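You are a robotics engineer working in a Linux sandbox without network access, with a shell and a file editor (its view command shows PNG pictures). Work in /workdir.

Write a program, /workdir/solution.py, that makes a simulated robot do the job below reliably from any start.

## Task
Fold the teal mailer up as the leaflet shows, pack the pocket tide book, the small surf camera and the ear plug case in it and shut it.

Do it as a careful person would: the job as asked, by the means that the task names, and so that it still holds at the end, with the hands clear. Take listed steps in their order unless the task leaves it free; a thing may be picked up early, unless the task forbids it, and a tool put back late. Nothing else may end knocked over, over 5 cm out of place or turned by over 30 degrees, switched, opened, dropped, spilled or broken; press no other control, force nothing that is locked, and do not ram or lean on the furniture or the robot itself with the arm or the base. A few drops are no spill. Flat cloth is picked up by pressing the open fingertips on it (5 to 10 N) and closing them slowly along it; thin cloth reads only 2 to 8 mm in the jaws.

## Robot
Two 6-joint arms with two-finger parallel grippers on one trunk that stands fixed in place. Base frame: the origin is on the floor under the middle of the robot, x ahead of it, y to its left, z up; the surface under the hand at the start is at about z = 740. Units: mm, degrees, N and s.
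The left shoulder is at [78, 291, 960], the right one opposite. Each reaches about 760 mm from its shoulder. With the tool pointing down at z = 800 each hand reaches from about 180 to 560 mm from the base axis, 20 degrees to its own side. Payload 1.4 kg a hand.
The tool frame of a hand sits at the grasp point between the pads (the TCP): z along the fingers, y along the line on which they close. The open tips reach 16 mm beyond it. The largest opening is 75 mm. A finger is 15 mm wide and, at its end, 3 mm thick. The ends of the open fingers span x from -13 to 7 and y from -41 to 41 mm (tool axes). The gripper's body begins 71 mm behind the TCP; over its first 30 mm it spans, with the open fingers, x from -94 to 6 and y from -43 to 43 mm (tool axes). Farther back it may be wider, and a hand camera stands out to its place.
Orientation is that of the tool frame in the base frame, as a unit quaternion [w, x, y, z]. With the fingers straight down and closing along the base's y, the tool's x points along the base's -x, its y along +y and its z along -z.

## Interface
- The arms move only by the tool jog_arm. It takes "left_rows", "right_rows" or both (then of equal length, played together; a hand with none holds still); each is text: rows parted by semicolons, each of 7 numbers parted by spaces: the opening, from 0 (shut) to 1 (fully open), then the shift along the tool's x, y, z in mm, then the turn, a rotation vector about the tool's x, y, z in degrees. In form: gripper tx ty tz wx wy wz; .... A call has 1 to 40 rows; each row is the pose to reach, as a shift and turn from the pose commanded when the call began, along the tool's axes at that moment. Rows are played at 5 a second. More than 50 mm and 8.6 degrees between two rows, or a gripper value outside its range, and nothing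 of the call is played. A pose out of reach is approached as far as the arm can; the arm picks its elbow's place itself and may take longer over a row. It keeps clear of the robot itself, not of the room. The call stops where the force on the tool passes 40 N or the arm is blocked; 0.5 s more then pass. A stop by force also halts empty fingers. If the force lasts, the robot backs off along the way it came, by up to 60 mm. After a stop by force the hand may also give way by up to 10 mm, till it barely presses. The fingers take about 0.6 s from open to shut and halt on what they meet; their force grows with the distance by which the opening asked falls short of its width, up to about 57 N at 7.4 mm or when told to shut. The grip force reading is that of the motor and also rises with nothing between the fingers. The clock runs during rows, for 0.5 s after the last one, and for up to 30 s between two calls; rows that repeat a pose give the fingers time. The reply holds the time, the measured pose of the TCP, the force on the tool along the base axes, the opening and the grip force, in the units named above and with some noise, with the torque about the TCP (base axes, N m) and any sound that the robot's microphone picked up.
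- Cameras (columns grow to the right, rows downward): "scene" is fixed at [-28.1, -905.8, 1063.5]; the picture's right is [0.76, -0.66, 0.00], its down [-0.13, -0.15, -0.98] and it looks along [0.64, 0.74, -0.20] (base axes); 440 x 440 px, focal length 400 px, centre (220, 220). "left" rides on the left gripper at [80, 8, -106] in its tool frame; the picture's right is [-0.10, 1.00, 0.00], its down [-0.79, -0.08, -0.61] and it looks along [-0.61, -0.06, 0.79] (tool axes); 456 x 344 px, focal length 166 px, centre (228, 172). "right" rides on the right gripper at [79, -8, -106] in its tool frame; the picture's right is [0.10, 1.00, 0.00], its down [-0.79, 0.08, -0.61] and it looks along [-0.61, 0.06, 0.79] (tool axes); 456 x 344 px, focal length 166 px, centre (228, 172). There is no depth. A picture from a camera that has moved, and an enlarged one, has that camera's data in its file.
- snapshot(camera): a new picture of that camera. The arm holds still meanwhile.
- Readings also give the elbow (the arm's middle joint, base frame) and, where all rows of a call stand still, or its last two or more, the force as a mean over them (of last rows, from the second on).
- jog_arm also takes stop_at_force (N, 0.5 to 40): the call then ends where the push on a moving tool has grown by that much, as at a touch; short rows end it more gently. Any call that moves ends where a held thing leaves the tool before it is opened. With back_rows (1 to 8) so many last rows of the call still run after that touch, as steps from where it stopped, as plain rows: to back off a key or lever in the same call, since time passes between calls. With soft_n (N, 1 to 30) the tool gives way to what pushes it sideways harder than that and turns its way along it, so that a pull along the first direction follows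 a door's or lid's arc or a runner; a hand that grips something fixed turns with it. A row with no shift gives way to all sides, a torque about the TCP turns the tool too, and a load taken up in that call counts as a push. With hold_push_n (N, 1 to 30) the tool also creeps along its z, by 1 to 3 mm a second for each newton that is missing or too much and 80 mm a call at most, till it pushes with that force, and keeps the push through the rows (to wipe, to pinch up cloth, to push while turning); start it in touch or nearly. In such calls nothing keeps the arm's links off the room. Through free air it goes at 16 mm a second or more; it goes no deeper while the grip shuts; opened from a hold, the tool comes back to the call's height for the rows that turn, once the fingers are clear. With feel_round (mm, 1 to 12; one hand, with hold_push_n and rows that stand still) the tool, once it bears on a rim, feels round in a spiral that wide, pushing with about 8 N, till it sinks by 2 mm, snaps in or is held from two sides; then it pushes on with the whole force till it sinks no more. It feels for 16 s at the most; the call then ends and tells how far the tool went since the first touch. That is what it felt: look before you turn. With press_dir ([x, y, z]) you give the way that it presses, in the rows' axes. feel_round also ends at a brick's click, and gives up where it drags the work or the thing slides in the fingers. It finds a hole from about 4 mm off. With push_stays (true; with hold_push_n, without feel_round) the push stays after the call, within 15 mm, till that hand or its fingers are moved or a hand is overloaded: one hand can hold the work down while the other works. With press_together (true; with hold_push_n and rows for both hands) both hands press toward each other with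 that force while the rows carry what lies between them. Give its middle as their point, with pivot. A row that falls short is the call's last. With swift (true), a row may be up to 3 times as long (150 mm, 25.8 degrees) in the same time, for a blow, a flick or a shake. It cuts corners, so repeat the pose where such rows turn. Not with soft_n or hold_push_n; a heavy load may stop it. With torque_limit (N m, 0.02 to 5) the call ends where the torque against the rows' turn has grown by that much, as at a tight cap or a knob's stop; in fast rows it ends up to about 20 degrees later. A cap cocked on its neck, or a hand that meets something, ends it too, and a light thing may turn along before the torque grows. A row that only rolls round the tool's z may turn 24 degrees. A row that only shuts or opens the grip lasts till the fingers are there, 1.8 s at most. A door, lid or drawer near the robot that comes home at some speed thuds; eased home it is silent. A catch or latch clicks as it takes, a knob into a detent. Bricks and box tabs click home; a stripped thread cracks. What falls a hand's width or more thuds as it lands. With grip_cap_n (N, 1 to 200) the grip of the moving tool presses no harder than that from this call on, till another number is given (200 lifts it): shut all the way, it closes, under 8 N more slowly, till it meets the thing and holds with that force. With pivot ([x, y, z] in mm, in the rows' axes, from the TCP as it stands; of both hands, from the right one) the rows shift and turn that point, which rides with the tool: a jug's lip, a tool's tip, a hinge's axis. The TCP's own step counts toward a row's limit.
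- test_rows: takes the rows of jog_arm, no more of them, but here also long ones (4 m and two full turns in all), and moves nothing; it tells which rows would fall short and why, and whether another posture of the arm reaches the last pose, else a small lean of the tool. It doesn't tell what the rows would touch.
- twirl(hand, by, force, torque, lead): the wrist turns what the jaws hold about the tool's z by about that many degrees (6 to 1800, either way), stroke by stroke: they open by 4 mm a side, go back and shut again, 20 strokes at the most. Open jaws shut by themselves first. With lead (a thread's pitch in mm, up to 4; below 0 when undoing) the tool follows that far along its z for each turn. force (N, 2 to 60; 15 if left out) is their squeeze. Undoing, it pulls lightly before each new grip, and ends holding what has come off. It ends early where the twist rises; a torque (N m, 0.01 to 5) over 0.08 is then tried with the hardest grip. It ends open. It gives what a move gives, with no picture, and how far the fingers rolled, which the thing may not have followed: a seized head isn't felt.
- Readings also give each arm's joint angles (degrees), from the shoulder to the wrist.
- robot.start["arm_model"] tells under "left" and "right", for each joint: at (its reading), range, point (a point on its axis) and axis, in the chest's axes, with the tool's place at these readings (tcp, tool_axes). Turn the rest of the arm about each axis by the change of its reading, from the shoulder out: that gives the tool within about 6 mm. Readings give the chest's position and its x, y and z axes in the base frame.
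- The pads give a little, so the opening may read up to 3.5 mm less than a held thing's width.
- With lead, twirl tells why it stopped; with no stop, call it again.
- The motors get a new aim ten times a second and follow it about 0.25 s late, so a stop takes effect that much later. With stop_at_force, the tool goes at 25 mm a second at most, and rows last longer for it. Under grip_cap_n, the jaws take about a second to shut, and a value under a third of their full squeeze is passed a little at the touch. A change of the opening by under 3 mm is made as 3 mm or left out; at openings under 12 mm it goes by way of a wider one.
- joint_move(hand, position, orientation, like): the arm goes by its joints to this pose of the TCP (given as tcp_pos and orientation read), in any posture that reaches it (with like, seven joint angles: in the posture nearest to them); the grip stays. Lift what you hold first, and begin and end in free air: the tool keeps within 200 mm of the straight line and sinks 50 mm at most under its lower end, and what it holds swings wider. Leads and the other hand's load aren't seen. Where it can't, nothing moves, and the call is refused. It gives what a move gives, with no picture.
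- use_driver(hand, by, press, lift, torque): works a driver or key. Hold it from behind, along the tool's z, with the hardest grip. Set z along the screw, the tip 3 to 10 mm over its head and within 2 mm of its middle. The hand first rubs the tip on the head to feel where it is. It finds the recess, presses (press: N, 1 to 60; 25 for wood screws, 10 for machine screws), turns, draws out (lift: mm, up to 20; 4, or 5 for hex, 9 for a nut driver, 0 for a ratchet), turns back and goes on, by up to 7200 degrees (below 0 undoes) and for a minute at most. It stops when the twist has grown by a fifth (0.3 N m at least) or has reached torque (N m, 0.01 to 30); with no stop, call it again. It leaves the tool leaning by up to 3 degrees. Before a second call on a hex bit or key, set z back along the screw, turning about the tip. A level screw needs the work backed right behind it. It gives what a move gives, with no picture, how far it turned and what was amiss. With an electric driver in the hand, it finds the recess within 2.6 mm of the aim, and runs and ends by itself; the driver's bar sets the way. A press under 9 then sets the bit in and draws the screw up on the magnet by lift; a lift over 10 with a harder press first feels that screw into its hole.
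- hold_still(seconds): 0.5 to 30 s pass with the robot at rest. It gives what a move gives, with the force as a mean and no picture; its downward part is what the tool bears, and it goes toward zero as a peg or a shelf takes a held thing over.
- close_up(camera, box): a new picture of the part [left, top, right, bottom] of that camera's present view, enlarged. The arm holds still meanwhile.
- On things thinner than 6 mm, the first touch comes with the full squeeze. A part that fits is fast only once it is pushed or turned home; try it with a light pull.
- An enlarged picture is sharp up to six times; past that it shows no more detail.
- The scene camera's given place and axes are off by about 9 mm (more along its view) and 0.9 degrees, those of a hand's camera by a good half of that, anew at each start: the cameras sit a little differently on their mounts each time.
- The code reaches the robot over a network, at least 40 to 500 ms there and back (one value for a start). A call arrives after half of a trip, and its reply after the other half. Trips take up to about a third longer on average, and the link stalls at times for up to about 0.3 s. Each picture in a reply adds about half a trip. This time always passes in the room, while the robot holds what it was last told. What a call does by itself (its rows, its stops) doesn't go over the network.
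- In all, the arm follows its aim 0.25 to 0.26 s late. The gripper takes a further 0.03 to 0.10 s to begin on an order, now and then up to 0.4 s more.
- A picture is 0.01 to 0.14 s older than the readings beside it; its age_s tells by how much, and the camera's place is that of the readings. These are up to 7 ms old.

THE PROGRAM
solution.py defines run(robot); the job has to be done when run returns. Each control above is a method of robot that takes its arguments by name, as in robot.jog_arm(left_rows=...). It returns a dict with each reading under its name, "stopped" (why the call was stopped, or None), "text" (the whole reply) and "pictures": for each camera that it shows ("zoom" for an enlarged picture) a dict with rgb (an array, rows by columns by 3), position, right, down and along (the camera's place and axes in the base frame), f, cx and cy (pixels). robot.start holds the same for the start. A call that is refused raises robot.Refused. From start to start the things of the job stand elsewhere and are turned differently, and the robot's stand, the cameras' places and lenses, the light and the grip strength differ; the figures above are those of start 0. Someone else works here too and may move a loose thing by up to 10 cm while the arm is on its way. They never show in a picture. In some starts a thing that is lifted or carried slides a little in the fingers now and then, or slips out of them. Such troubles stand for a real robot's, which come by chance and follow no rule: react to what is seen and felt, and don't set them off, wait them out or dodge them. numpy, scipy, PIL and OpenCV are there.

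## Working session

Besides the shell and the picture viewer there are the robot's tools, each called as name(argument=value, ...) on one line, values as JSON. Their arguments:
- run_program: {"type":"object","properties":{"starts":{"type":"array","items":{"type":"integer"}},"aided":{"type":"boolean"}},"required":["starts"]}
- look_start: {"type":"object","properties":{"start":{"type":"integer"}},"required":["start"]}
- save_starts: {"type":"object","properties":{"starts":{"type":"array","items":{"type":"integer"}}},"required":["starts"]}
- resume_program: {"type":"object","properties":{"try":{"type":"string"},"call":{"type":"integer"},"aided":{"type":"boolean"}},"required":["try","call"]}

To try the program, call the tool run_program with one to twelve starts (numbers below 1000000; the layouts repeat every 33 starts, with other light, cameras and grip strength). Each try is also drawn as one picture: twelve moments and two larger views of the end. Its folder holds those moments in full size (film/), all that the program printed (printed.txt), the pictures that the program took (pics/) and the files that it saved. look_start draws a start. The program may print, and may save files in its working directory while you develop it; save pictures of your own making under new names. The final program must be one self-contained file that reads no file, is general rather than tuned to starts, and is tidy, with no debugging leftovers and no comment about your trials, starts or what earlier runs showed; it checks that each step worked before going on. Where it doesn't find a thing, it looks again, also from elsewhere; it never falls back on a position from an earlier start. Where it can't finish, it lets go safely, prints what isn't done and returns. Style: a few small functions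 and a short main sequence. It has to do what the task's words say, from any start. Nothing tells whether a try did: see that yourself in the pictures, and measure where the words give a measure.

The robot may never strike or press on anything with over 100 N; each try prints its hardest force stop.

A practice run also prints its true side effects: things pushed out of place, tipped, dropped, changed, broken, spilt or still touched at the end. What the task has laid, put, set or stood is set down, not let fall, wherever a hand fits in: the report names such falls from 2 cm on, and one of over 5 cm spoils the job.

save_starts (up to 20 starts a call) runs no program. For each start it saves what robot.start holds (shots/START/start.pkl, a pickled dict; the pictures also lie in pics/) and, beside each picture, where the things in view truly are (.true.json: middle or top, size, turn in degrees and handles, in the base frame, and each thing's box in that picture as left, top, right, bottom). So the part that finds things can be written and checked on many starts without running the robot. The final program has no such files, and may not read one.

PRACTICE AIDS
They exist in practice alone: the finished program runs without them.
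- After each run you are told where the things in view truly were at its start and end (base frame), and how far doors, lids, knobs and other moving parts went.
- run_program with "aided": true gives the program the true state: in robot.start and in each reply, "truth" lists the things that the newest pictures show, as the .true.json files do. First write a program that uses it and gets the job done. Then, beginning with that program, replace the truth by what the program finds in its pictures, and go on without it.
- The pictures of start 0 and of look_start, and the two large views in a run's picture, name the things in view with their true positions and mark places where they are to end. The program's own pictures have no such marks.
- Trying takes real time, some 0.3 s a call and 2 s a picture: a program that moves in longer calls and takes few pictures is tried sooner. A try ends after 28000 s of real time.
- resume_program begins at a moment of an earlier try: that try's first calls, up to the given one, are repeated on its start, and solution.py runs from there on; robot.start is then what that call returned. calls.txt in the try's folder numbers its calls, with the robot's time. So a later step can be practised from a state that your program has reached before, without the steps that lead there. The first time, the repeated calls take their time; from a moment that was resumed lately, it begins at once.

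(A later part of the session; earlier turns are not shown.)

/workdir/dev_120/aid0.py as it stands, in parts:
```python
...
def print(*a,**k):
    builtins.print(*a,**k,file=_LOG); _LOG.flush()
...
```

```bash
cd /workdir; ls; ls dev; ls runs | tail -20
```

```text
__pycache__
dev
dev_070
dev_109
dev_119
dev_120
dev_ctx6_backup
final_121.py
final_125.py
pics
runs
shots
solution.py
start0
v
aid.py
aid0.py
an1.py
an2.py
an3.py
br.sh
cal.pkl
core.py
e1.py
e10.py
e11.py
e12.py
e13.py
e14.py
e15.py
e16.py
e17.py
e18.py
e19.py
e2.py
e20.py
e21.py
e22.py
e23.py
e24.py
e25.py
e26.py
e27.py
e28.py
e3.py
e30.py
e31.py
e32.py
e33.py
e34.py
e35.py
e4.py
e5.py
e6.py
e7.py
e8.py
e9.py
ed.py
edges.json
fin.py
fit0.py
fold.py
items.py
lg.sh
lib0.py
lid.py
main.py
mk.sh
model.py
off.py
ov.py
p1.py
p2.py
p3.py
p4.py
rs.sh
sg.sh
sheet.py
side.py
slide.py
sm.py
smoke.py
st.sh
survey.py
t1.py
t10.py
t11.py
t12.py
t12b.py
t12c.py
t13.py
t14.py
t14b.py
t14c.py
t15.py
t16.py
t17.py
t18.py
t19.py
t2.py
t20.py
t21.py
t22.py
t23.py
t24.py
t25.py
t26.py
t27.py
t28.py
t29.py
t3.py
t30.py
t31.py
t32.py
t33.py
t34.py
t35.py
t36.py
t37.py
t38.py
t39.py
t4.py
t40.py
t41.py
t42.py
t43.py
t5.py
t6.py
t7.py
t8.py
t9.py
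u.py
vis.py
x1.py
x2.py
131_start207
131_start208
131_start209
131_start210
131_start212
131_start213
131_start214
131_start215
132_start216
132_start217
132_start218
132_start219
132_start220
132_start227
132_start228
132_start230
132_start231
132_start232
132_start234
132_start236
```

```bash
cd /workdir/dev; cat items.py; cat main.py
```

```text
# ---------------------------------------------------------------- the things to pack

SIZES = {"book": (80, 52, 16), "case": (46, 46, 18), "camera": (55, 37, 21)}
# width in the jaws, the hand's pitch and lean, and where it goes down in the mailer and is slid to
PACKING = {"book": (52, 32, 10, (2, -34), (5, -40)),
           "case": (46, 42, 0, (16, 30), (30, 30)),
           "camera": (58, 19, -5, (-24, 28), (-18.5, 28))}


def has_colour(name, rgb, wood):
    """Which pixels have a thing's colour, judged beside that of the table."""
    red, green, blue = np.moveaxis(np.nan_to_num(rgb / wood, nan=1), -1, 0)
    if name == "book":
        return (green < 0.62 * red) & (red > 0.25)
    if name == "case":
        return (blue < 0.55 * green) & (green > 0.7 * red) & (red > 0.3)
    return (red < 0.43) & (green < 0.54) & (green < 1.7 * red + 0.02)


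def spot(name, views, edge, wood, barred=()):
    """Roughly where a thing lies, outside of the barred circles (x, y, radius), or None."""
    step = 3
    colour = table_map(views, lambda rgb: has_colour(name, rgb, wood) * 1.0, TABLE + 12, step)
    bare = table_map(views, lambda rgb: (is_wood(rgb, wood) | (tealness(rgb) > 0.1)) * 1.0, TABLE, step)
    radius = np.hypot(*np.mgrid[-24:25, -24:25]) * step
    disc, ring = [cv2.filter2D(layer, -1, (mask / mask.sum()).astype(np.float32))
                  for layer, mask in ((colour, radius < 22), (bare, (radius > 52) & (radius < 70)))]
    x, y = np.meshgrid(100 + step * np.arange(len(disc)), step * np.arange(disc.shape[1]) - 700, indexing="ij")
    in_reach = (x > edge) * (y > -620) * np.interp(np.hypot(x - 60, np.abs(y) - 300), (600, 720, 721), (1, 0.2, 0))
    score = disc * np.clip((ring - 0.45) / 0.2, 0, 1) * in_reach
    for circle in barred:
        score *= np.hypot(x - circle[0], y - circle[1]) > circle[2]
    note('  spot', name, '%.2f' % score.max())
    return vec(x.flat[score.argmax()], y.flat[score.argmax()]) if score.max() > 0.1 else None


def locate(name, view, near, wood):
    """A thing's place (x, y, yaw) by the outline of its colour near a point, or None."""
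    length, width, height = SIZES[name]
    mask = cv2.morphologyEx(has_colour(name, view.rgb, wood).astype(np.uint8), cv2.MORPH_OPEN, np.ones((2, 2)))
    count, labels, stats, middles = cv2.connectedComponentsWithStats(cv2.morphologyEx(mask, cv2.MORPH_CLOSE, np.ones((9, 9))))
    fits = []
    for index in np.argsort(-stats[1:, 4])[:4] + 1:
        middle = view.on_plane(middles[index], TABLE + height)
        if np.linalg.norm(middle[:2] - near[:2]) > 130:
            continue
        around = np.radians(np.arange(0, 360, 12))
        ways = np.c_[np.cos(around), np.sin(around)]
        shape = ways * 23 if name == "case" else vec(*box(-length / 2, length / 2, -width / 2, width / 2))
        corners = [(*corner, z) for corner in shape for z in (0, height)]
        found = (np.argwhere(labels == index)[:, ::-1] @ ways.T).max(0) + 0.5
        scale = np.linalg.norm(view.at[:3, 3] - middle) / view.f
        for yaw in (0, 45, 90, 135):
            fit = least_squares(lambda place: ((view.pixels(apply(on_table(*place), corners)) @ ways.T).max(0) - found) * scale,
                                (*middle[:2], yaw), loss="soft_l1", max_nfev=25)
            fits.append((np.abs(fit.fun).mean(), *fit.x))
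    note("  located", name, vec(*min(fits)) if fits else None)
    return vec(*min(fits)[1:]) if fits and min(fits)[0] < 3.2 else None


def gripping(arm, point, yaw, pitch, lean=0):
    """The pose with the pads' middle a little above a point."""
    return pose(turn(yaw * Z) @ slanted(arm.side, lean, pitch), point + 9 * Z) @ pose(p=(1, 0, 5))


def grasp(arm, name, place, packing=False):
    """A pose from which the jaws close on a thing, and the thing's width in them; for packing, as it must be held then."""
    x, y, yaw = place
    away = np.degrees(np.arctan2(y - 300 * arm.side, x - 60))
    holds = {"book": [(yaw + by, 52) for by in (0, 180)], "case": [(away + by, 46) for by in (0, 45, -45, 90, -90)],
             "camera": [(yaw + by, 58 if by % 180 else 40) for by in ((90, 270) if packing else (0, 90, 180, 270))]}[name]
    holds.sort(key=lambda hold: abs(wrap(hold[0] - away)))
    for skew, lean in [(0, 0)] + ([] if packing else [(skew, lean) for skew in (0, 12, -12, 24, -24) for lean in (0, 8, -8)]):
        for pitch in [PACKING[name][1]] if packing else (0, 10, -10, 20, -20, 30, 38, 45):
            for yaw, width in holds:
                T = gripping(arm, vec(x, y, TABLE + abs(lean) / 3), yaw + skew, pitch, lean)
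                if arm.reaches(T) and arm.reaches(raised(T, 35)):
                    return T, width
    return None, 0


def hover(arm, place):
    """Look down on a place from nearby."""
    away = np.degrees(np.arctan2(place[1] - 300 * arm.side, place[0] - 60))
    arm.jump(backed(arm.within(gripping(arm, vec(*place[:2], TABLE + 30), away, 0)), 60))
    return look(arm, (114, 20, 342, 192))


def alight(arm, T):
    """Go gently down to a pose, and ease off again should the table be in the way; give the pose reached."""
    arm.move(T, speed=18, rest=2)
    arm.move(raised(T, max(arm.at[2, 3] - T[2, 3], 0) + 2), speed=18)
    return arm.aim


def take(arm, name, T, width):
    """Close the jaws on a thing, make sure by its width that they have it, and lift it."""
    arm.jump(raised(backed(T, 40), 30), 0.5)
    arm.move((raised(backed(T, 10), 14), 75), speed=80, rest=0)
    clear = alight(arm, T)
    arm.move(*[(clear, opening) for opening in np.arange(67, width - 12, -8)], (clear, 0), rest=3)
    if abs(arm.width - width) > 7:
        raise Trouble(f"the {name} was not between the jaws")
    arm.taken_at = T
    arm.move(raised(T, 16), speed=40, rest=0)


def set_down(arm, T):
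    arm.move(raised(T, 5), speed=60, rest=0)
    clear = alight(arm, T)
    arm.taken_at = None
    arm.move(*[(clear, opening) for opening in np.linspace(arm.width + 4, 75, 4)], rest=3)
    lift(arm)


def put_back(arm):
    """Set the held thing down where it was picked up."""
    arm.move(raised(arm.at, TABLE + 100 - arm.at[2, 3]), raised(arm.taken_at, 80), speed=80)
    set_down(arm, arm.taken_at)


def lies_in(name, arm, station, wood):
    """Look down into the mailer; tell whether a thing's colour shows there."""
    length, width, height = SIZES[name]
    arm.jump(station.hand(arm, (-60, arm.side * 20, 215), 0, 10, 60), 0.5)
    arm.move((station.hand(arm, (-10, -arm.side * 22, 150), 0, 8, 90), 0), rest=5)
    view = look(arm, UPPER)
    arm.move(station.hand(arm, (-70, arm.side * 20, 215), 0, 10, 60), rest=0)
    park(arm)
    inside = np.stack(np.meshgrid(range(-44, 47, 2), range(-76, 77, 2), [BOARD + height]), -1)[:, :, 0]
    rgb = view.colours(view.pixels(apply(station.frame, inside)))
    mask = has_colour(name, rgb, wood) & (rgb[..., 1] < 1.2 * rgb[..., 0]) & (rgb[..., 0] > 8)
    share = 4 * cv2.morphologyEx(mask.astype(np.uint8), cv2.MORPH_OPEN, np.ones((3, 3))).sum() / (length * width)
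    note('  share', name, '%.2f' % share, 'v%d' % view.n)
    return share > 0.25


def stow(arm, station, name):
    """Carry the held thing into the mailer and set it down at its place."""
    width, pitch, lean, first, last = PACKING[name]

    def at(place, z):
        z += BOARD + width / 2 * np.sin(np.radians(abs(lean)))
        return station.frame @ gripping(arm, vec(*place, z), 0, pitch, arm.side * lean)

    arm.move(raised(arm.aim, 22), speed=60, rest=0)
    arm.move(at((-40, arm.side * 190), 30), at((-30, arm.side * 170), 80), at(first, 80), speed=150)
    arm.move(at(first, 8), speed=60, rest=0)
    arm.move(at(last, 6), at(last, 0), speed=18)
    arm.taken_at = None
    arm.move((at(last, 0), width + 8), rest=3)
    arm.move(at(last, 30), speed=50, rest=0)
    arm.move(at(first, 85), at((-50, arm.side * 170), 110), speed=150, rest=0)


# ---------------------------------------------------------------- the job

class Job:
    """The arms and what is known of the things on the table."""

    def __init__(self, robot):
        self.robot, self.arms = robot, both_arms(robot)
        self.mailer, self.edge, self.wood, self.places, self.views = None, None, None, dict.fromkeys(SIZES), []
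        self.coming, self.height, self.from_side, self.tries = {}, 0, False, 0

    def expect(self, angles, height=0, from_side=False):
        """Note which creases the step at hand changes, to what, and how to look at them; give the frame to work in."""
        self.coming, self.height, self.from_side = angles, height, from_side
        return Station(self.mailer)

    def enough(self, angle):
        """The angle that a fold must have; a little less will do after two tries."""
        return angle - 5 * (self.tries > 1)

    def see(self):
        """Look at the mailer with both hands' cameras, and measure its place and the creases at hand."""
        views = self.views = []
        for arm in self.arms:
            park(arm.other)
            arm.jump(viewpoint(arm, self.mailer, self.height))
            views.append(look(arm, UPPER if self.coming or self.mailer["back"] > 45 else WHOLE))
            if self.from_side:
                arm.jump(raised(side_point(arm, self.mailer), 80), 0.5)
                arm.move(side_point(arm, self.mailer), rest=5)
                views.append(look(arm, UPPER))
                arm.move(raised(arm.aim, 80), rest=0)
        park(self.arms[1])
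        self.mailer = compare(self, views, fit_mailer(views, self.mailer, self.coming))
        return self.mailer

    def withdraw(self):
        """Set down what is carried, let go and bring both hands clear, whatever stops a single move."""
        for arm in 2 * sorted(self.arms, key=lambda arm: (arm.taken_at is not None, -arm.at[2, 2])):
            self.attempt(arm.relax)
            for _ in range(4):
                if arm.taken_at is not None and arm.width > 30:
                    self.attempt(put_back, arm)
            arm.taken_at = None
            if arm.at[2, 3] < TABLE + 225:
                opening = min(arm.width + 14, 75) if arm.width > 1.5 else 0
                self.attempt(arm.move, (arm.at, opening), rest=3, grip_cap_n=200)
                for back, up in ((12, 0), (28, 40), (20, 60)):
                    self.attempt(arm.move, (raised(backed(arm.at, back), up), opening), speed=60, rest=0)
            self.attempt(park, arm)

    def attempt(self, action, *details, **options):
        """What an action gives, or None where it ran into trouble."""
        try:
            return action(*details, **options)
        except Exception as trouble:
            note("TROUBLE", getattr(action, "__name__", ""), trouble if isinstance(trouble, (Trouble, self.robot.Refused)) else __import__("traceback").format_exc()[-600:])

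    def achieve(self, what, step, *details):
        """Repeat a step, from a safe state, till it tells that it worked; tell whether it did."""
        self.coming, self.height, self.from_side = {}, 0, False
        for self.tries in range(5):
            worked = self.attempt(step, self, *details)
            if worked:
                note("OK", what, "t%.0f" % _LAST["t"])
                return True
            note("AGAIN", what)
            if worked is None:
                self.withdraw()
                if self.mailer:
                    self.attempt(self.see)
        return False


def look_round(job):
    """Find the blank, the table's edge and, roughly, the things to pack."""
    job.mailer, views = survey(job.arms, job.tries)
    job.wood = wood_colour(views)
    job.edge = table_edge(views, job.wood)
    job.places = {name: spot(name, views, job.edge, job.wood) for name in SIZES}
    surveyed(job)
    return True


def find(job, name, packing=False):
    """The arm for a thing, and its grasp as seen from just above it (None where it cannot be had so)."""
    place, job.places[name], empty = job.places[name], None, []
    mailer = vec(job.mailer["x"], job.mailer["y"], 175 if job.mailer["back"] > 45 else 0)       # the hand would hit it
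    for tries in range(8):
        if place is None or np.linalg.norm(place[:2] - mailer[:2]) < mailer[2]:
            views = [view for arm in job.arms for view in overview(arm, tries // 2)]
            place = spot(name, views, job.edge, job.wood, [mailer] + empty)
            if place is None:
                empty = []
                continue
        arm = job.arms[0 if place[1] > 40 else 1]
        park(arm.other)
        if arm.width < 70:
            arm.move((arm.aim, 75), rest=3)
        view = job.attempt(hover, arm, place)
        before, place = place, view and locate(name, view, place, job.wood)
        if place is None:
            empty.append((*before[:2], 40))
        elif np.linalg.norm(place[:2] - before[:2]) < 25:
            item_truth(job, name, place)
            job.places[name] = place
            return arm, *grasp(arm, name, place, packing)
    raise Trouble(f"the {name} was not found")


def waiting_place(job, arm, name):
    """A free place at the side, from which the thing can be packed later."""
    others = [place[:2] for other, place in job.places.items() if other != name and place is not None]
    x = max(job.edge + 90, 345)
    for place in [(x + ahead, aside) for aside in ((560, 650) if arm.side > 0 else (-340, -420)) for ahead in (0, 100)]:
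        if all(np.linalg.norm(vec(*place) - other) > 92 for other in others):
            return vec(*place, 90 if name == "camera" else 0)
    raise Trouble(f"there is no room for the {name}")


def set_aside(job, name, anyway=False):
    """Take a thing out of the space that folding needs."""
    if not anyway and job.places[name] is not None and not -315 < job.places[name][1] < 535:
        return True
    arm, T, width = find(job, name)
    if T is None:
        raise Trouble(f"the {name} is out of reach")
    goal, place = waiting_place(job, arm, name), job.places[name]
    hand = np.degrees(np.arctan2(T[1, 1], T[0, 1])) - 90
    job.places[name] = None
    take(arm, name, T, width)
    down = on_table(*goal[:2], (90 if width == 40 else 0) - hand) @ inv(on_table(*place[:2], 0)) @ T
    arm.move(raised(T, 30), raised(down, 30), speed=150)
    set_down(arm, down)
    job.places[name] = goal
    park(arm)
    return True


def bring_blank(job):
    """Slide the flat blank, stroke by stroke, to where it is folded, lid to the left."""
    ahead = max(job.edge - 248, 0)
    goal, turning = vec(400 + ahead, 80 - 0.6 * ahead, 0), vec(405 + ahead, 135 - ahead, 0)
    wanted, workable = vec(18, 25, 8), vec(40, 70, 20)
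    for strokes in range(6):
        mailer = job.see()
        place = vec(mailer["x"], mailer["y"], wrap(mailer["yaw"]))
        if np.all(np.abs(place - goal) < np.minimum(wanted * (1 + 0.25 * max(strokes - 2, 0) + job.tries), workable)):
            return True
        corners, places = stroke(job.arms, place, goal if abs(place[2]) < 30 else turning, job.edge)
        if corners is None:
            return np.all(np.abs(place - goal) < workable)
        note("stroke", place, places[-1])
        slide(job.arms, corners, places, job.edge)
        job.mailer = Mailer(*places[-1])
    return False


def loosen_front(job):
    if job.mailer["front"] < 11:
        break_front(*job.arms, job.expect({"front": 18}))
    return job.see()["front"] >= 11


def raise_back(job):
    if job.mailer["back"] < 78:
        fold_back(*job.arms, job.expect({"back": 86}), job.mailer["back"])
        job.mailer = job.mailer.but({("back ear", 1): -15, ("back ear", -1): -15})
    return job.see()["back"] >= 78


def raise_front(job):
    if job.mailer["front"] < job.enough(80):
        fold_front(*job.arms[::-1], job.expect({"front": 86, "back": 84}), 13 + 3 * job.tries)
    return job.see()["front"] >= job.enough(80)


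def face_front(job):
    """See to it that the mailer stands in its working place, with its front wall toward the robot."""
    goal = Mailer(max(job.edge + 112, 432), 104, -90)

    def in_place():
        ahead, aside = (job.mailer.frame - goal.frame)[:2, 3]
        return -20 < ahead < 45 and abs(aside) < 30 and abs(wrap(job.mailer["yaw"] + 90)) < 7

    if not in_place():
        job.expect({})
        set_mailer(job.arms[0], job.mailer, goal.frame)
        job.mailer = job.mailer.but({name: goal[name] for name in ("x", "y", "yaw")})
        job.see()
    return in_place()


def facing(job, step, *details):
    """A step that needs the mailer in its working place."""
    return face_front(job) and step(job, *details)


def fold_ears(job, arm):
    """Fold the two ears on the arm's side in, and set the walls upright again."""
    ears = [("front ear", -arm.side), ("back ear", -arm.side)]
    station = job.expect({**dict.fromkeys(ears, 90), "front": 84, "back": 88}, from_side=True)
    hold_floor(arm.other, station)
    for end, ear in zip((-1, 1), ears):
        if job.mailer[ear] < job.enough(87):
            fold_ear(arm, station, end, 155 + 4 * end + 3 * job.tries)
    erect(arm, station, 1, low=True)
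    erect(arm, station, -1)
    park(arm)
    release_floor(arm.other, station)
    mailer = job.see()
    return min(mailer[ear] for ear in ears) >= job.enough(87) and min(mailer["front"], mailer["back"]) >= job.enough(80)


def raise_outer(job, arm):
    """Fold a side wall up; where that has tipped the back wall over, set that upright again."""
    outer = ("outer", -arm.side)
    station = job.expect({outer: 33, "back": 87})
    is_up = job.mailer[outer] >= 20
    arm = job.arms[0] if is_up else arm
    hold_floor(arm.other, station)
    if is_up:
        erect(arm, station.shifted(2 * X), 1)
    else:
        raise_side(arm, station)
    park(arm)
    release_floor(arm.other, station)
    mailer = job.see()
    return mailer[outer] >= 20 and mailer["back"] >= job.enough(83)


def roll_inner(job, arm):
    """Fold a side wall's inner half down over the ears, till its tabs hold it."""
    wall = [(part, -arm.side) for part in ("outer", "top", "inner")]
    station = job.expect({**dict.fromkeys(wall, 90), "back": 89})
    if job.mailer[wall[0]] < 84:
        hold_floor(arm.other, station)
        roll_wall(arm, station)
        release_floor(arm.other, station)
        if not job.attempt(lock_wall, arm, station):
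            hold_floor(arm.other, station)      # a loose wall clings to the jaws
            arm.move((arm.at, 75), rest=3, grip_cap_n=200)
            raise Trouble("the tabs did not click")
        job.mailer = job.mailer.but({"front": 89})
        if job.see()[wall[0]] < 84:
            return False
    job.mailer = job.mailer.but(dict.fromkeys(wall + [(ear, -arm.side) for ear in ("front ear", "back ear")], 90))
    return True


def pack(job, name):
    """Put a thing into the mailer, and see that it lies there."""
    if not (job.tries and lies_in(name, job.arms[0], Station(job.mailer), job.wood)):
        arm, T, width = find(job, name, packing=True)
        if T is None:
            set_aside(job, name, anyway=True)
            return False
        job.places[name] = None
        take(arm, name, T, width)
        stow(arm, Station(job.mailer), name)
    found = lies_in(name, job.arms[0], Station(job.see()), job.wood)
    for each in SIZES if name == "camera" else (): item_truth(job, each, None)
    return found


def bend_tuck(job):
    station = job.expect({"lid": 0, "tuck": 78}, 130)
    if job.mailer["tuck"] < job.enough(66):
        hold_wall(job.arms[0], station)
        fold_tuck(job.arms[1], station, job.mailer["tuck"], 130)
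        park(job.arms[1])
        release_wall(job.arms[0])
    return job.see()["tuck"] >= job.enough(66)


def bend_wing(job, arm):
    wing = ("wing", -arm.side)
    station = job.expect({"lid": 0, "tuck": job.mailer["tuck"], wing: 95}, 130)
    if job.mailer[wing] < job.enough(86):
        hold_wall(arm.other, station)
        fold_wing(arm, station, 156 + 5 * (job.mailer[wing] > 70))
        park(arm)
        release_wall(arm.other)
    return job.see()[wing] >= job.enough(86)


def shut(job):
    """Shut the lid, and see that it stays down once the hands have left it."""
    home = shut_lid(job.arms[1], job.expect({"lid": 90, "tuck": 90}, from_side=True), job.mailer["lid"], job.mailer["tuck"])
    mailer = job.see()
    ajar, down = (cover(job.views, mailer.but({"lid": lid, "tuck": 180 - lid})) for lid in (86, 90))
    return home and mailer["lid"] > 86 and ajar < down + 50


def steps(job):
    """The leaflet's steps in their order: each one's name, function and details."""
    left, right = job.arms
    yield "finding the mailer", look_round
    for name in sorted(SIZES, key=lambda name: 0 if job.places[name] is None else -abs(job.places[name][1])):
        yield f"setting the {name} aside", set_aside, name
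    yield "placing the blank", bring_blank
    yield "loosening the front wall", loosen_front
    yield "raising the back wall", raise_back
    yield "raising the front wall", raise_front
    yield "turning the mailer", face_front
    for arm in (left, right):
        yield f"folding the {arm.name} ears", facing, fold_ears, arm
    for arm in (left, right):
        yield f"raising the {arm.name} outer wall", facing, raise_outer, arm
    for arm in (right, left):
        yield f"locking the {arm.name} inner wall", facing, roll_inner, arm
    for name in SIZES:
        yield f"packing the {name}", facing, pack, name
    yield "folding the tuck flap", facing, bend_tuck
    for arm in (right, left):
        yield f"folding the lid's {arm.name} wing", facing, bend_wing, arm
    yield "shutting the lid", shut


def run(robot):
    job = Job(robot)
    to_do = staged(job, steps(job))
    for step in to_do:
        if not job.achieve(*step):
            job.withdraw()
            print("Not done:", "; ".join(name for name, *_ in [step, *to_do]))
            return
    print("The mailer is folded, packed and shut.")
```

```bash
cd /workdir; grep -n -A45 "OK packing the case" runs/132_start216/log.txt | cut -c1-190 | head -90; grep -n "TROUBLE\|AGAIN\|share\|located\|spot" runs/132_start216/log.txt | cut -c1-200 | tail -40
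```

```text
506:OK packing the case t1348
507-.stage 17 1348.5
508-.t1350 r[ 273.5 -381.7  974.9] e[ 3.5 -1.7 -0.1] F[ 1. -0.  1.] w75
509-.t1354 r[ 345.  -339.4  838.1] e[1.  0.5 4.1] F[-0. -0.  2.] w75
510-  located camera [   1.   341.  -336.6   90.1]
511-  err [-1.3 -0.7] -0
512-.t1357 r[ 331.5 -338.2  812. ] e[ 2.8 -1.5  0.2] F[ 2.  0. -1.] w75
513-.t1358 r[ 334.9 -337.5  764.8] e[-3.5 -0.8 -2.6] F[-0. -0.  2.] w75
514-.t1361 r[ 337.9 -337.   742.2] e[-3.8 -0.4 -1.8] F[-0. -1.  5.] w75
515-.t1362 r[ 337.7 -337.   744.8] e[-4.  -0.4 -1.1] F[ 0. -1. -2.] w75
516-.t1365 r[ 337.7 -336.9  744.9] e[-4.  -0.3 -1. ] F[ 1. -1. -2.] w0
517-TROUBLE facing the camera was not between the jaws
518-AGAIN packing the camera
519-.t1367 r[ 337.1 -337.4  744.8] e[-0.5 -0.4 -0.1] F[1. 1. 1.] w0
520-.t1368 r[ 336.7 -336.9  744.8] e[-0.4  0.4 -0. ] F[ 2. -1. -1.] w0
521-.t1370 r[ 332.3 -336.4  756.7] e[-0.7  0.5  0.5] F[ 2.  1. -2.] w0
522-.t1372 r[ 324.5 -337.2  824.4] e[ 1.1 -1.   1.1] F[ 2.  1. -2.] w0
523-.t1374 r[ 317.6 -338.6  904.6] e[-0.5 -1.6  1.2] F[ 1.  1. -3.] w0
524-.t1376 r[ 269.2 -377.9  973.4] e[-0.8  2.1 -1.6] F[-2.  1. -2.] w0
525-.t1378 l[273.9 383.5 973.2] e[-0.   0.5 -0.1] F[ 1. -1. -0.] w0
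526-.t1381 l[272.5 382.2 973.4] e[ 2.5  2.2 -1.6] F[0. 0. 1.] w0
527-.t1382 r[ 269.4 -378.2  973.3] e[ 0.1 -0.2 -0.2] F[1. 0. 0.] w0
528-.t1385 r[ 269.4 -379.   973.9] e[-0.6  1.  -1.1] F[-2.  1. -2.] w0
529-.t1387 l[272.6 382.3 973.4] e[0.2 0.1 0. ] F[-0.  0. -1.] w0
530-.t1389 l[272.5 381.9 973.4] e[ 2.5  1.9 -1.6] F[2. 1. 1.] w0
531-.t1392 l[ 391.7  136.8 1010.2] e[ 0.5 -0.4  2.2] F[-1.  0. -2.] w0
532-.t1396 l[272.1 380.7 974.3] e[ 2.1  0.7 -0.7] F[2. 0. 1.] w0
533-.t1400 r[ 387.9   65.4 1011. ] e[-3.3  2.1  3. ] F[-2. -1. -1.] w0
534-.t1403 r[ 274.2 -382.2  974.2] e[ 4.2 -2.2 -0.8] F[2. 1. 1.] w0
535- see (447 101 -92) err(-0 -0 -0)
536-.t1407 l[383.4 122.8 956.6] e[-4.3 -0.7  1.6] F[-3.  1. -1.] w0
537-.t1410 l[434.4  79.4 889.8] e[-1.6 -0.1 -0.2] F[-4.  3.  0.] w0
538-.t1412 l[378.7 123.4 955. ] e[ 1.  -0.5 -0. ] F[ 4. -2.  1.] w0
539-.t1415 l[275.5 383.8 974.1] e[ 5.5  3.8 -0.9] F[ 3. -0.  0.] w0
540-  share camera 0.26 v75
541-.t1419 l[ 392.7  138.3 1010.8] e[0.9 0.2 2.8] F[-2.  2. -2.] w0
542-.t1422 l[272.7 381.6 975. ] e[ 2.7  1.6 -0. ] F[ 2. -0.  1.] w0
543-.t1426 r[ 387.6   65.7 1012.2] e[-4.3  1.6  4.2] F[-3. -3. -2.] w0
544-.t1429 r[ 274.3 -383.8  974.7] e[ 4.3 -3.8 -0.3] F[ 2. -0.  1.] w0
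545- see (447 101 -92) err(-1 -0 -1)
546-.t1433 l[383.8 123.3 956.3] e[-3.6 -0.   1.3] F[-4.  2. -2.] w0
547-.t1436 l[435.4  79.  888.2] e[-0.2 -0.2 -1.8] F[-3.  2. -0.] w0
548-.t1439 l[378.2 122.9 954.4] e[ 0.8 -0.8 -0.6] F[ 2. -2.  0.] w0
549-.t1442 l[274.7 383.4 974.2] e[ 4.7  3.4 -0.8] F[2. 1. 0.] w0
550-  share camera 0.00 v78
551-  in box [  5.1 -40.8  11. ] 177.0 0
5:  spot book 0.67
6:  spot case 0.91
7:  spot camera 0.81
8:edge 232 wood [190.9 141.9  91.3] spots [-20.7 -18.3] [-2.9  1.6] [-15.2  -2. ]
13:  located case [  1.2 302.8 310.5 140.2]
31:  located book [  0.6 640.7 324.  -44. ]
33:  located book [  0.4 641.2 326.  -43.9]
51:  located camera [   1.   435.9 -284.9   -7.2]
452:  located book [  0.5 442.9 561.2  -0.1]
476:  share book 0.74 v67
481:  located case [  0.9 344.8 561.8  83.6]
505:  share case 0.68 v71
510:  located camera [   1.   341.  -336.6   90.1]
517:TROUBLE facing the camera was not between the jaws
518:AGAIN packing the camera
540:  share camera 0.26 v75
550:  share camera 0.00 v78
554:AGAIN packing the camera
559:  share camera 0.00 v79
568:  spot camera 0.69
571:  located camera [   1.   306.7 -376.4   89.7]
574:  located camera [   1.   307.1 -375.2   90. ]
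589:AGAIN packing the camera
594:  share camera 0.08 v88
596:  located camera [   1.   345.9 -337.    90.8]
621:  share camera 1.08 v92
```

```bash
cd /workdir; for n in book case camera; do echo $n; grep -h "share $n" runs/1[0-3]*/log.txt | awk '{print $3}' | sort -n | tr '\n' ' '; echo; done; ls runs/132_start216 | head -30; ls runs/132_start216/pics | sed -n '70,82p'; cat dev/sheet.py | head -30
```

```text
book
0.00 0.00 0.00 0.64 0.65 0.66 0.66 0.67 0.67 0.68 0.68 0.68 0.68 0.70 0.70 0.70 0.70 0.70 0.70 0.71 0.71 0.71 0.71 0.72 0.72 0.72 0.72 0.72 0.72 0.72 0.72 0.72 0.73 0.73 0.73 0.73 0.73 0.73 0.73 0.73 0.73 0.74 0.74 0.74 0.74 0.74 0.74 0.75 0.75 0.75 0.76 0.76 0.76 0.76 0.76 0.77 0.77 0.77 0.78 0.78 0.78 0.78 0.78 0.79 0.79 
case
0.00 0.00 0.00 0.00 0.00 0.00 0.00 0.00 0.00 0.00 0.59 0.63 0.64 0.67 0.67 0.67 0.68 0.69 0.69 0.69 0.70 0.70 0.70 0.70 0.70 0.71 0.71 0.71 0.71 0.72 0.72 0.72 0.72 0.73 0.73 0.73 0.73 0.73 0.73 0.73 0.73 0.73 0.74 0.74 0.74 0.74 0.74 0.74 0.74 0.75 0.75 0.75 0.75 0.75 0.75 0.75 0.76 0.77 0.77 0.77 0.77 0.77 0.77 0.77 0.77 0.78 0.78 0.78 0.78 0.79 0.79 0.81 
camera
0.00 0.00 0.00 0.00 0.00 0.00 0.01 0.02 0.02 0.08 0.26 0.64 0.64 0.66 0.67 0.67 0.67 0.67 0.68 0.68 0.69 0.69 0.69 0.70 0.70 0.71 0.72 0.74 0.74 0.74 0.74 0.75 0.82 0.83 0.83 0.83 0.84 0.85 0.85 0.86 0.86 0.87 0.87 0.88 0.88 0.88 0.88 0.88 0.89 0.89 0.89 0.89 0.90 0.90 0.91 0.91 0.92 0.92 0.94 0.94 0.94 0.95 0.96 0.96 0.97 0.98 0.99 0.99 0.99 1.02 1.02 1.08 1.14 1.22 1.23 
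calls.txt
data.pkl
film
film.png
log.txt
pics
printed.txt
solution.py
stage01.pkl
stage02.pkl
stage03.pkl
stage04.pkl
stage05.pkl
stage06.pkl
stage07.pkl
stage08.pkl
stage09.pkl
stage10.pkl
stage11.pkl
stage12.pkl
stage13.pkl
stage14.pkl
stage15.pkl
stage16.pkl
stage17.pkl
stage18.pkl
stage19.pkl
stage20.pkl
stage21.pkl
things.pkl
096_right.png
100_zoom.json
100_zoom.png
1017_zoom.json
1017_zoom.png
101_right.json
101_right.png
1022_zoom.json
1022_zoom.png
104_zoom.json
104_zoom.png
1052_zoom.json
1052_zoom.png
import sys,glob
from PIL import Image, ImageDraw
# usage: sheet.py out cols width files...
out,cols,w=sys.argv[1],int(sys.argv[2]),int(sys.argv[3]); fs=sys.argv[4:]
ims=[Image.open(f).convert('RGB') for f in fs]
ims=[i.resize((w,round(i.height*w/i.width)),Image.LANCZOS) for i in ims]
rows=[ims[i:i+cols] for i in range(0,len(ims),cols)]
W=Image.new('RGB',(cols*w,sum(max(i.height for i in r) for r in rows)));y=0;k=0
for r in rows:
    for c,i in enumerate(r):
        ImageDraw.Draw(i).text((3,3),fs[k].split('/')[-1][:-4],fill='yellow');W.paste(i,(c*w,y));k+=1
    y+=max(i.height for i in r)
W.save(out)
```

```bash
cd /workdir/dev; cat ov.py | head -30; python3 - <<'E'
import pickle,sys
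sys.path.insert(0,'/workdir')
import glob,os,re
fs=sorted(glob.glob('/workdir/runs/132_start216/pics/*_zoom.png'),key=lambda f:int(os.path.basename(f).split('_')[0]))
print(len(fs)); print([os.path.basename(f) for f in fs[-32:]])
E
sed -n 551,600p /workdir/runs/132_start216/log.txt | cut -c1-150
```

```text
"""offline views from a run"""
from off import *
import off, pickle, json, glob, os
def keep(*a): pass
off.keep=keep
def rundir(n): return sorted(glob.glob('/workdir/runs/%03d_*'%int(n)))[0] if str(n).isdigit() else '/workdir/runs/'+n
class Run:
    def __init__(s,n):
        s.d=rundir(n); s.meta,s.records=pickle.load(open(s.d+'/data.pkl','rb'))
        s.arms=fake()
        if os.path.exists(s.d+'/stage01.pkl'):
            st=pickle.load(open(s.d+'/stage01.pkl','rb')); s.st=st
            for a,c in zip(s.arms,st['cal']): a.errors,a.lens=np.r_[c[0],0,0,0][:18],c[1]
    def view(s,k):
        m=s.meta[k]; rgb=cv2.imread(s.d+'/v%03d.png'%k)[...,::-1].astype(np.float32); rgb[rgb.max(2)==0]=np.nan
        v=View(dict(rgb=rgb,f=m['f'],cx=m['centre'][0]+.5,cy=m['centre'][1]+.5),m['at']); v.q=m['q']; v.arm=s.arms[m['arm']=='right']; v.n=k
        return v
def M(state): return Mailer(0,0,0).but(state)
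def overlay(v,m,span=3,k=2):
    im=cv2.resize(np.nan_to_num(v.rgb,nan=255).astype(np.uint8),None,fx=k,fy=k); f,p,_,ev=trace(v,m,span)
    for q in v.pixels(rim(m,f)): cv2.circle(im,tuple(np.round((np.clip(q,-9,9999)+.5)*k).astype(int).tolist()),0,(255,255,255))
    for q,w in zip(p,ev):
        if abs(w)>.2: cv2.circle(im,tuple(np.round((q+.5)*k).astype(int).tolist()),1,(255,255,0) if w>0 else (255,0,0))
    return im
def tile(ims,cols,path='/workdir/v/a.png',w=None):
    if w: ims=[cv2.resize(i,(w,i.shape[0]*w//i.shape[1]),interpolation=cv2.INTER_AREA) for i in ims]
    h=max(i.shape[0] for i in ims); W=max(i.shape[1] for i in ims)
    ims=[np.pad(i,((0,h-i.shape[0]),(0,W-i.shape[1]),(0,0))) for i in ims]; ims+=[0*ims[0]]*(-len(ims)%cols)
    cv2.imwrite(path,np.vstack([np.hstack(ims[i:i+cols]) for i in range(0,len(ims),cols)])[...,::-1])
79
['715_zoom.png', '720_zoom.png', '727_zoom.png', '734_zoom.png', '751_zoom.png', '756_zoom.png', '762_zoom.png', '770_zoom.png', '795_zoom.png', '800_zoom.png', '806_zoom.png', '813_zoom.png', '818_zoom.png', '824_zoom.png', '831_zoom.png', '858_zoom.png', '861_zoom.png', '881_zoom.png', '887_zoom.png', '906_zoom.png', '911_zoom.png', '918_zoom.png', '945_zoom.png', '950_zoom.png', '980_zoom.png', '985_zoom.png', '1017_zoom.png', '1022_zoom.png', '1052_zoom.png', '1056_zoom.png', '1062_zoom.png', '1066_zoom.png']
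  in box [  5.1 -40.8  11. ] 177.0 0
  in box [24.5 29.3 12. ] 138.0 0
  in box [-123.1 -479.1   12. ] -91.0 0
AGAIN packing the camera
.t1445 l[384.2 122.4 957.2] e[-3.2 -0.9  2.2] F[-3.  1. -0.] w0
.t1448 l[434.   79.8 888.2] e[-1.6  0.6 -1.8] F[-2.  2. -1.] w0
.t1450 l[377.9 123.4 955.1] e[ 0.5 -0.3  0.1] F[ 1. -1.  0.] w0
.t1453 l[273.7 383.3 974. ] e[ 3.7  3.3 -1. ] F[ 1.  0. -0.] w0
  share camera 0.00 v79
.t1457 l[290.  309.  919.2] e[-0.  -1.  -0.8] F[-3. -0. -1.] w0
.t1460 l[436.7 312.  999. ] e[-3.3  2.  -1. ] F[-3.  0. -2.] w0
.t1463 l[273.4 381.7 974.5] e[ 3.4  1.7 -0.5] F[ 2. -0.  0.] w0
.t1465 l[273.3 381.7 974.5] e[ 3.3  1.7 -0.5] F[ 1. -0.  1.] w0
.t1469 r[ 288.2 -309.1  920.7] e[-1.8  0.9  0.7] F[-2.  0. -0.] w0
.t1472 r[ 438.  -312.3  999.4] e[-2.  -2.3 -0.6] F[-2. -1. -2.] w0
.t1475 r[ 272.8 -382.5  975.1] e[ 2.8 -2.5  0.1] F[3. 1. 1.] w0
.t1477 r[ 272.7 -382.5  975.1] e[ 2.7 -2.5  0.1] F[ 2. -1.  1.] w0
  spot camera 0.69
.t1480 r[ 272.8 -382.   975.1] e[ 2.8 -2.   0.1] F[ 1. -0.  1.] w74
.t1483 r[ 302.3 -380.8  837.1] e[2.3 0.9 3.1] F[1. 0. 1.] w74
  located camera [   1.   306.7 -376.4   89.7]
  err [-2.3 -2.8] -0
.t1486 r[ 304.  -375.   836.2] e[-1.7  1.1  2.2] F[-1. -0.  1.] w74
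  located camera [   1.   307.1 -375.2   90. ]
  err [-2.  -1.6] -0
.t1490 r[ 307.4 -375.3  816.8] e[ 1.4 -0.1  2.8] F[-1. -0.  1.] w74
.t1491 r[ 302.1 -374.2  765. ] e[-4.   0.9 -3. ] F[-1. -0.  2.] w74
.t1494 r[ 302.6 -374.1  742.7] e[-3.4  1.1 -1.3] F[ 0. -0.  3.] w74
.t1495 r[ 301.2 -373.6  744.3] e[-4.8  1.6 -1.7] F[ 2. -1. -2.] w74
.t1497 r[ 301.1 -373.6  744.7] e[-4.9  1.5 -1.3] F[ 1. -0.  0.] w58
.t1498 r[ 309.  -375.1  760.1] e[2.9 0.1 0.1] F[-0. -1. -2.] w58
.t1500 r[ 343.3 -338.3  770.6] e[-0.7  1.7 -3.4] F[-3.  0. -1.] w58
.t1501 r[ 340.5 -337.8  745.9] e[-3.5  2.2 -3.1] F[ 0. -1.  1.] w58
.t1503 r[ 340.5 -337.9  744.4] e[-3.5  2.1  0.4] F[ 0. -1.  5.] w58
.t1504 r[ 339.8 -337.7  745. ] e[-4.2  2.3 -1.5] F[ 0.  0. -2.] w58
.t1506 r[ 339.4 -337.7  745.4] e[-4.6  2.3 -1. ] F[ 1. -0. -2.] w75
.t1508 r[ 345.6 -338.1  817.6] e[1.6 1.9 1.2] F[ 0. -0. -3.] w75
.t1511 r[ 271.4 -381.1  973.2] e[ 1.4 -1.1 -1.8] F[ 1.  0. -1.] w75
AGAIN packing the camera
.t1514 l[382.6 124.1 956.6] e[-4.8  0.8  1.6] F[-3.  1. -1.] w0
.t1517 l[434.4  78.8 888.3] e[-1.3 -0.5 -1.7] F[-3.  3. -1.] w0
.t1520 l[376.4 124.5 954.3] e[-1.   0.8 -0.7] F[-2.  1. -2.] w0
.t1522 l[274.1 383.9 974.3] e[ 4.1  3.9 -0.7] F[ 2. -1.  1.] w0
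  share camera 0.08 v88
.t1526 r[ 345.3 -339.9  838. ] e[ 1.3 -0.   4. ] F[0. 0. 2.] w75
  located camera [   1.   345.9 -337.    90.8]
  err [-1.4 -1.2] 1
.t1529 r[ 335.3 -338.7  811.5] e[ 1.7 -1.6 -0.2] F[ 3. -1.  1.] w75
.t1530 r[ 340.2 -338.2  765.7] e[-3.1 -1.1 -1.7] F[ 2. -2.  2.] w75
.t1533 r[ 342.6 -337.7  742.2] e[-4.  -0.8 -1.8] F[-0. -2.  5.] w75
```

```bash
cd /workdir; for s in 218 227; do echo == $s; n=$(grep -n "TROUBLE" runs/132_start$s/log.txt | head -1 | cut -d: -f1); sed -n "$((n-9)),$((n+2))p" runs/132_start$s/log.txt | cut -c1-220; done; echo == 231; grep -n "TROUBLE\|AGAIN\| see " runs/132_start231/log.txt | cut -c1-200
```

```text
== 218
.t259 l[310.7 204.7 790.9] e[ 2.4 -2.6  4.4] F[-0.  0.  1.] w0
.t260 l[304.5 207.4 749.7] e[-3.8  0.1 -1.8] F[0. 1. 2.] w0
.t262 l[304.2 207.4 748.9] e[-4.1  0.1  7.4] F[-3. -0. 14.] w0
  touch left -3.0 8.9
.t265 r[521.1 -39.6 787.9] e[-0.8  2.6  1.4] F[-4. -2. -1.] w0
.t266 r[520.5 -41.2 752.6] e[-1.5  1.   1.1] F[2. 1. 2.] w0
.t268 r[517.2 -42.5 742.6] e[-4.8 -0.3  1.1] F[0. 0. 6.] w0
  touch right -3.0 1.2
.t272 l[268.6 148.7 752.7] e[0. 0. 0.] F[-0.  0.  0.] w0 r[543.5  31.4 749.2] e[0. 0. 0.] F[ 1.  1. -2.] w0 M(420 64 -5 t0) |stopped in row 16 (left hand): the force on the tool passed its limit at 40 N (the readings are
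TROUBLE bring_blank stopped in row 16 (left hand): the force on the tool passed its limit at 40 N (the readings are from after the stop); the commanded pose is now the measured one
AGAIN placing the blank
.t274 r[543.6  31.3 749.2] e[ 0.1 -0.1 -0. ] F[-1.  0.  0.] w0
== 227
OK folding the left ears t661
.stage 10 661.2
.t674 l[372.5 298.6 894.2] e[2.  3.3 4.2] F[-1.  0.  2.] w0
.t677 l[425.2 117.5 781.8] e[-2.3  1.1 -2.2] F[ 0. -0.  1.] w0
.t678 l[424.3 117.1 751.2] e[-3.3  0.7 -2.8] F[2. 1. 2.] w0
.t681 l[421.  120.3 745.8] e[-6.5  3.9  1.8] F[-4.  2. 23.] w0
  touch left -14.0 3.6
.t684 r[352.9 -72.7 833.2] e[4.4 0.3 4.2] F[ 1. -1.  1.] w0 H[-5.  4. 24.]
.t686 r[348.3 -23.8 767.8] e[0. 0. 0.] F[ 2.  1. -1.] w0 M(423 128 -88 t0) ba90 Rfe1 |stopped in row 5 (left hand): the force on the tool passed its limit at 40 N (the readings are from after the stop); the commanded pos
TROUBLE facing stopped in row 5 (left hand): the force on the tool passed its limit at 40 N (the readings are from after the stop); the commanded pose is now the measured one
AGAIN folding the right ears
.t688 r[348.4 -24.  767.7] e[ 0.1 -0.2 -0.1] F[ 1.  1. -2.] w0
== 231
54: see (507 -31 142) err(2 1 0)
72: see (454 56 113) err(1 0 -0)
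90: see (470 67 19) err(1 1 -1)
107: see (479 55 12) err(1 1 0)
124: see (483 46 6) err(1 1 -0)
149: see (482 44 5) err(-2 -1 0) fr21/20
177: see (481 43 4) err(0 -1 1) ba86/86
201: see (475 84 12) err(-2 0 0) fr80/80 ba79/80
202:AGAIN raising the front wall
224: see (467 112 18) err(-2 1 -0) fr84/83 ba79/79
238: see (428 105 -90) err(-2 -3 -0)
282: see (432 104 -91) err(1 -1 -0) Lfe94/80 Lbe94/94 fr84/83 ba87/87
283:AGAIN folding the left ears
318: see (436 103 -93) err(1 -1 0) Lfe95/79 Lbe94/93 fr84/82 ba87/87
319:AGAIN folding the left ears
354: see (439 103 -95) err(1 -2 0) Lfe96/94 Lbe94/93 fr84/83 ba87/87
397: see (440 103 -95) err(1 -2 0) Rfe87/88 Rbe90/90 fr84/83 ba88/88
422: see (441 103 -95) err(0 -3 -0) Lo0/33 ba86/85
446: see (441 103 -95) err(-0 -3 -0) Ro0/34 ba86/85
478: see (445 103 -94) err(-0 -3 0) Ro90/90 Rt85/101 Ri96/-2 ba88/87
510: see (450 102 -97) err(-4 -1 0) Lo90/91 Lt90/16 Li89/105 ba88/89
534: see (450 103 -97) err(-3 -0 0)
563: see (456 102 -98) err(-4 0 0)
582: see (430 104 -91) err(-2 -0 0)
603:AGAIN packing the camera
630: see (430 103 -91) err(-2 -3 0)
663: see (429 100 -90) err(-1 -1 -1) li-1/1 tu85/83
691: see (429 99 -91) err(-1 -1 0) li-1/-0 tu85/83 Rw88/85
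692:AGAIN folding the lid's right wing
718: see (429 98 -90) err(-2 -3 -1) li-1/-0 tu85/83 Rw93/90
747: see (429 102 -91) err(-2 -3 -0) li-1/-1 tu85/83 Lw97/97
781: see (426 103 -91) err(-0 -1 -0) li91/108 tu88/92
```

```bash
cd /workdir/dev; sed -i 's/return share > 0.25/return share > 0.42/' items.py; python3 fin.py; wc -l ../solution.py; grep -n "note(\|pickle\|open(\|truth\|_LAST" ../solution.py | head; cp ../solution.py ../final_133.py; python3 -c "print([(s,s%33) for s in range(300,312)])"
```

```text
undefined []
unused ['_', 'run', '__getitem__', '__init__']
1636 lines, longest 128
1635 ../solution.py
[(300, 3), (301, 4), (302, 5), (303, 6), (304, 7), (305, 8), (306, 9), (307, 10), (308, 11), (309, 12), (310, 13), (311, 14)]
```

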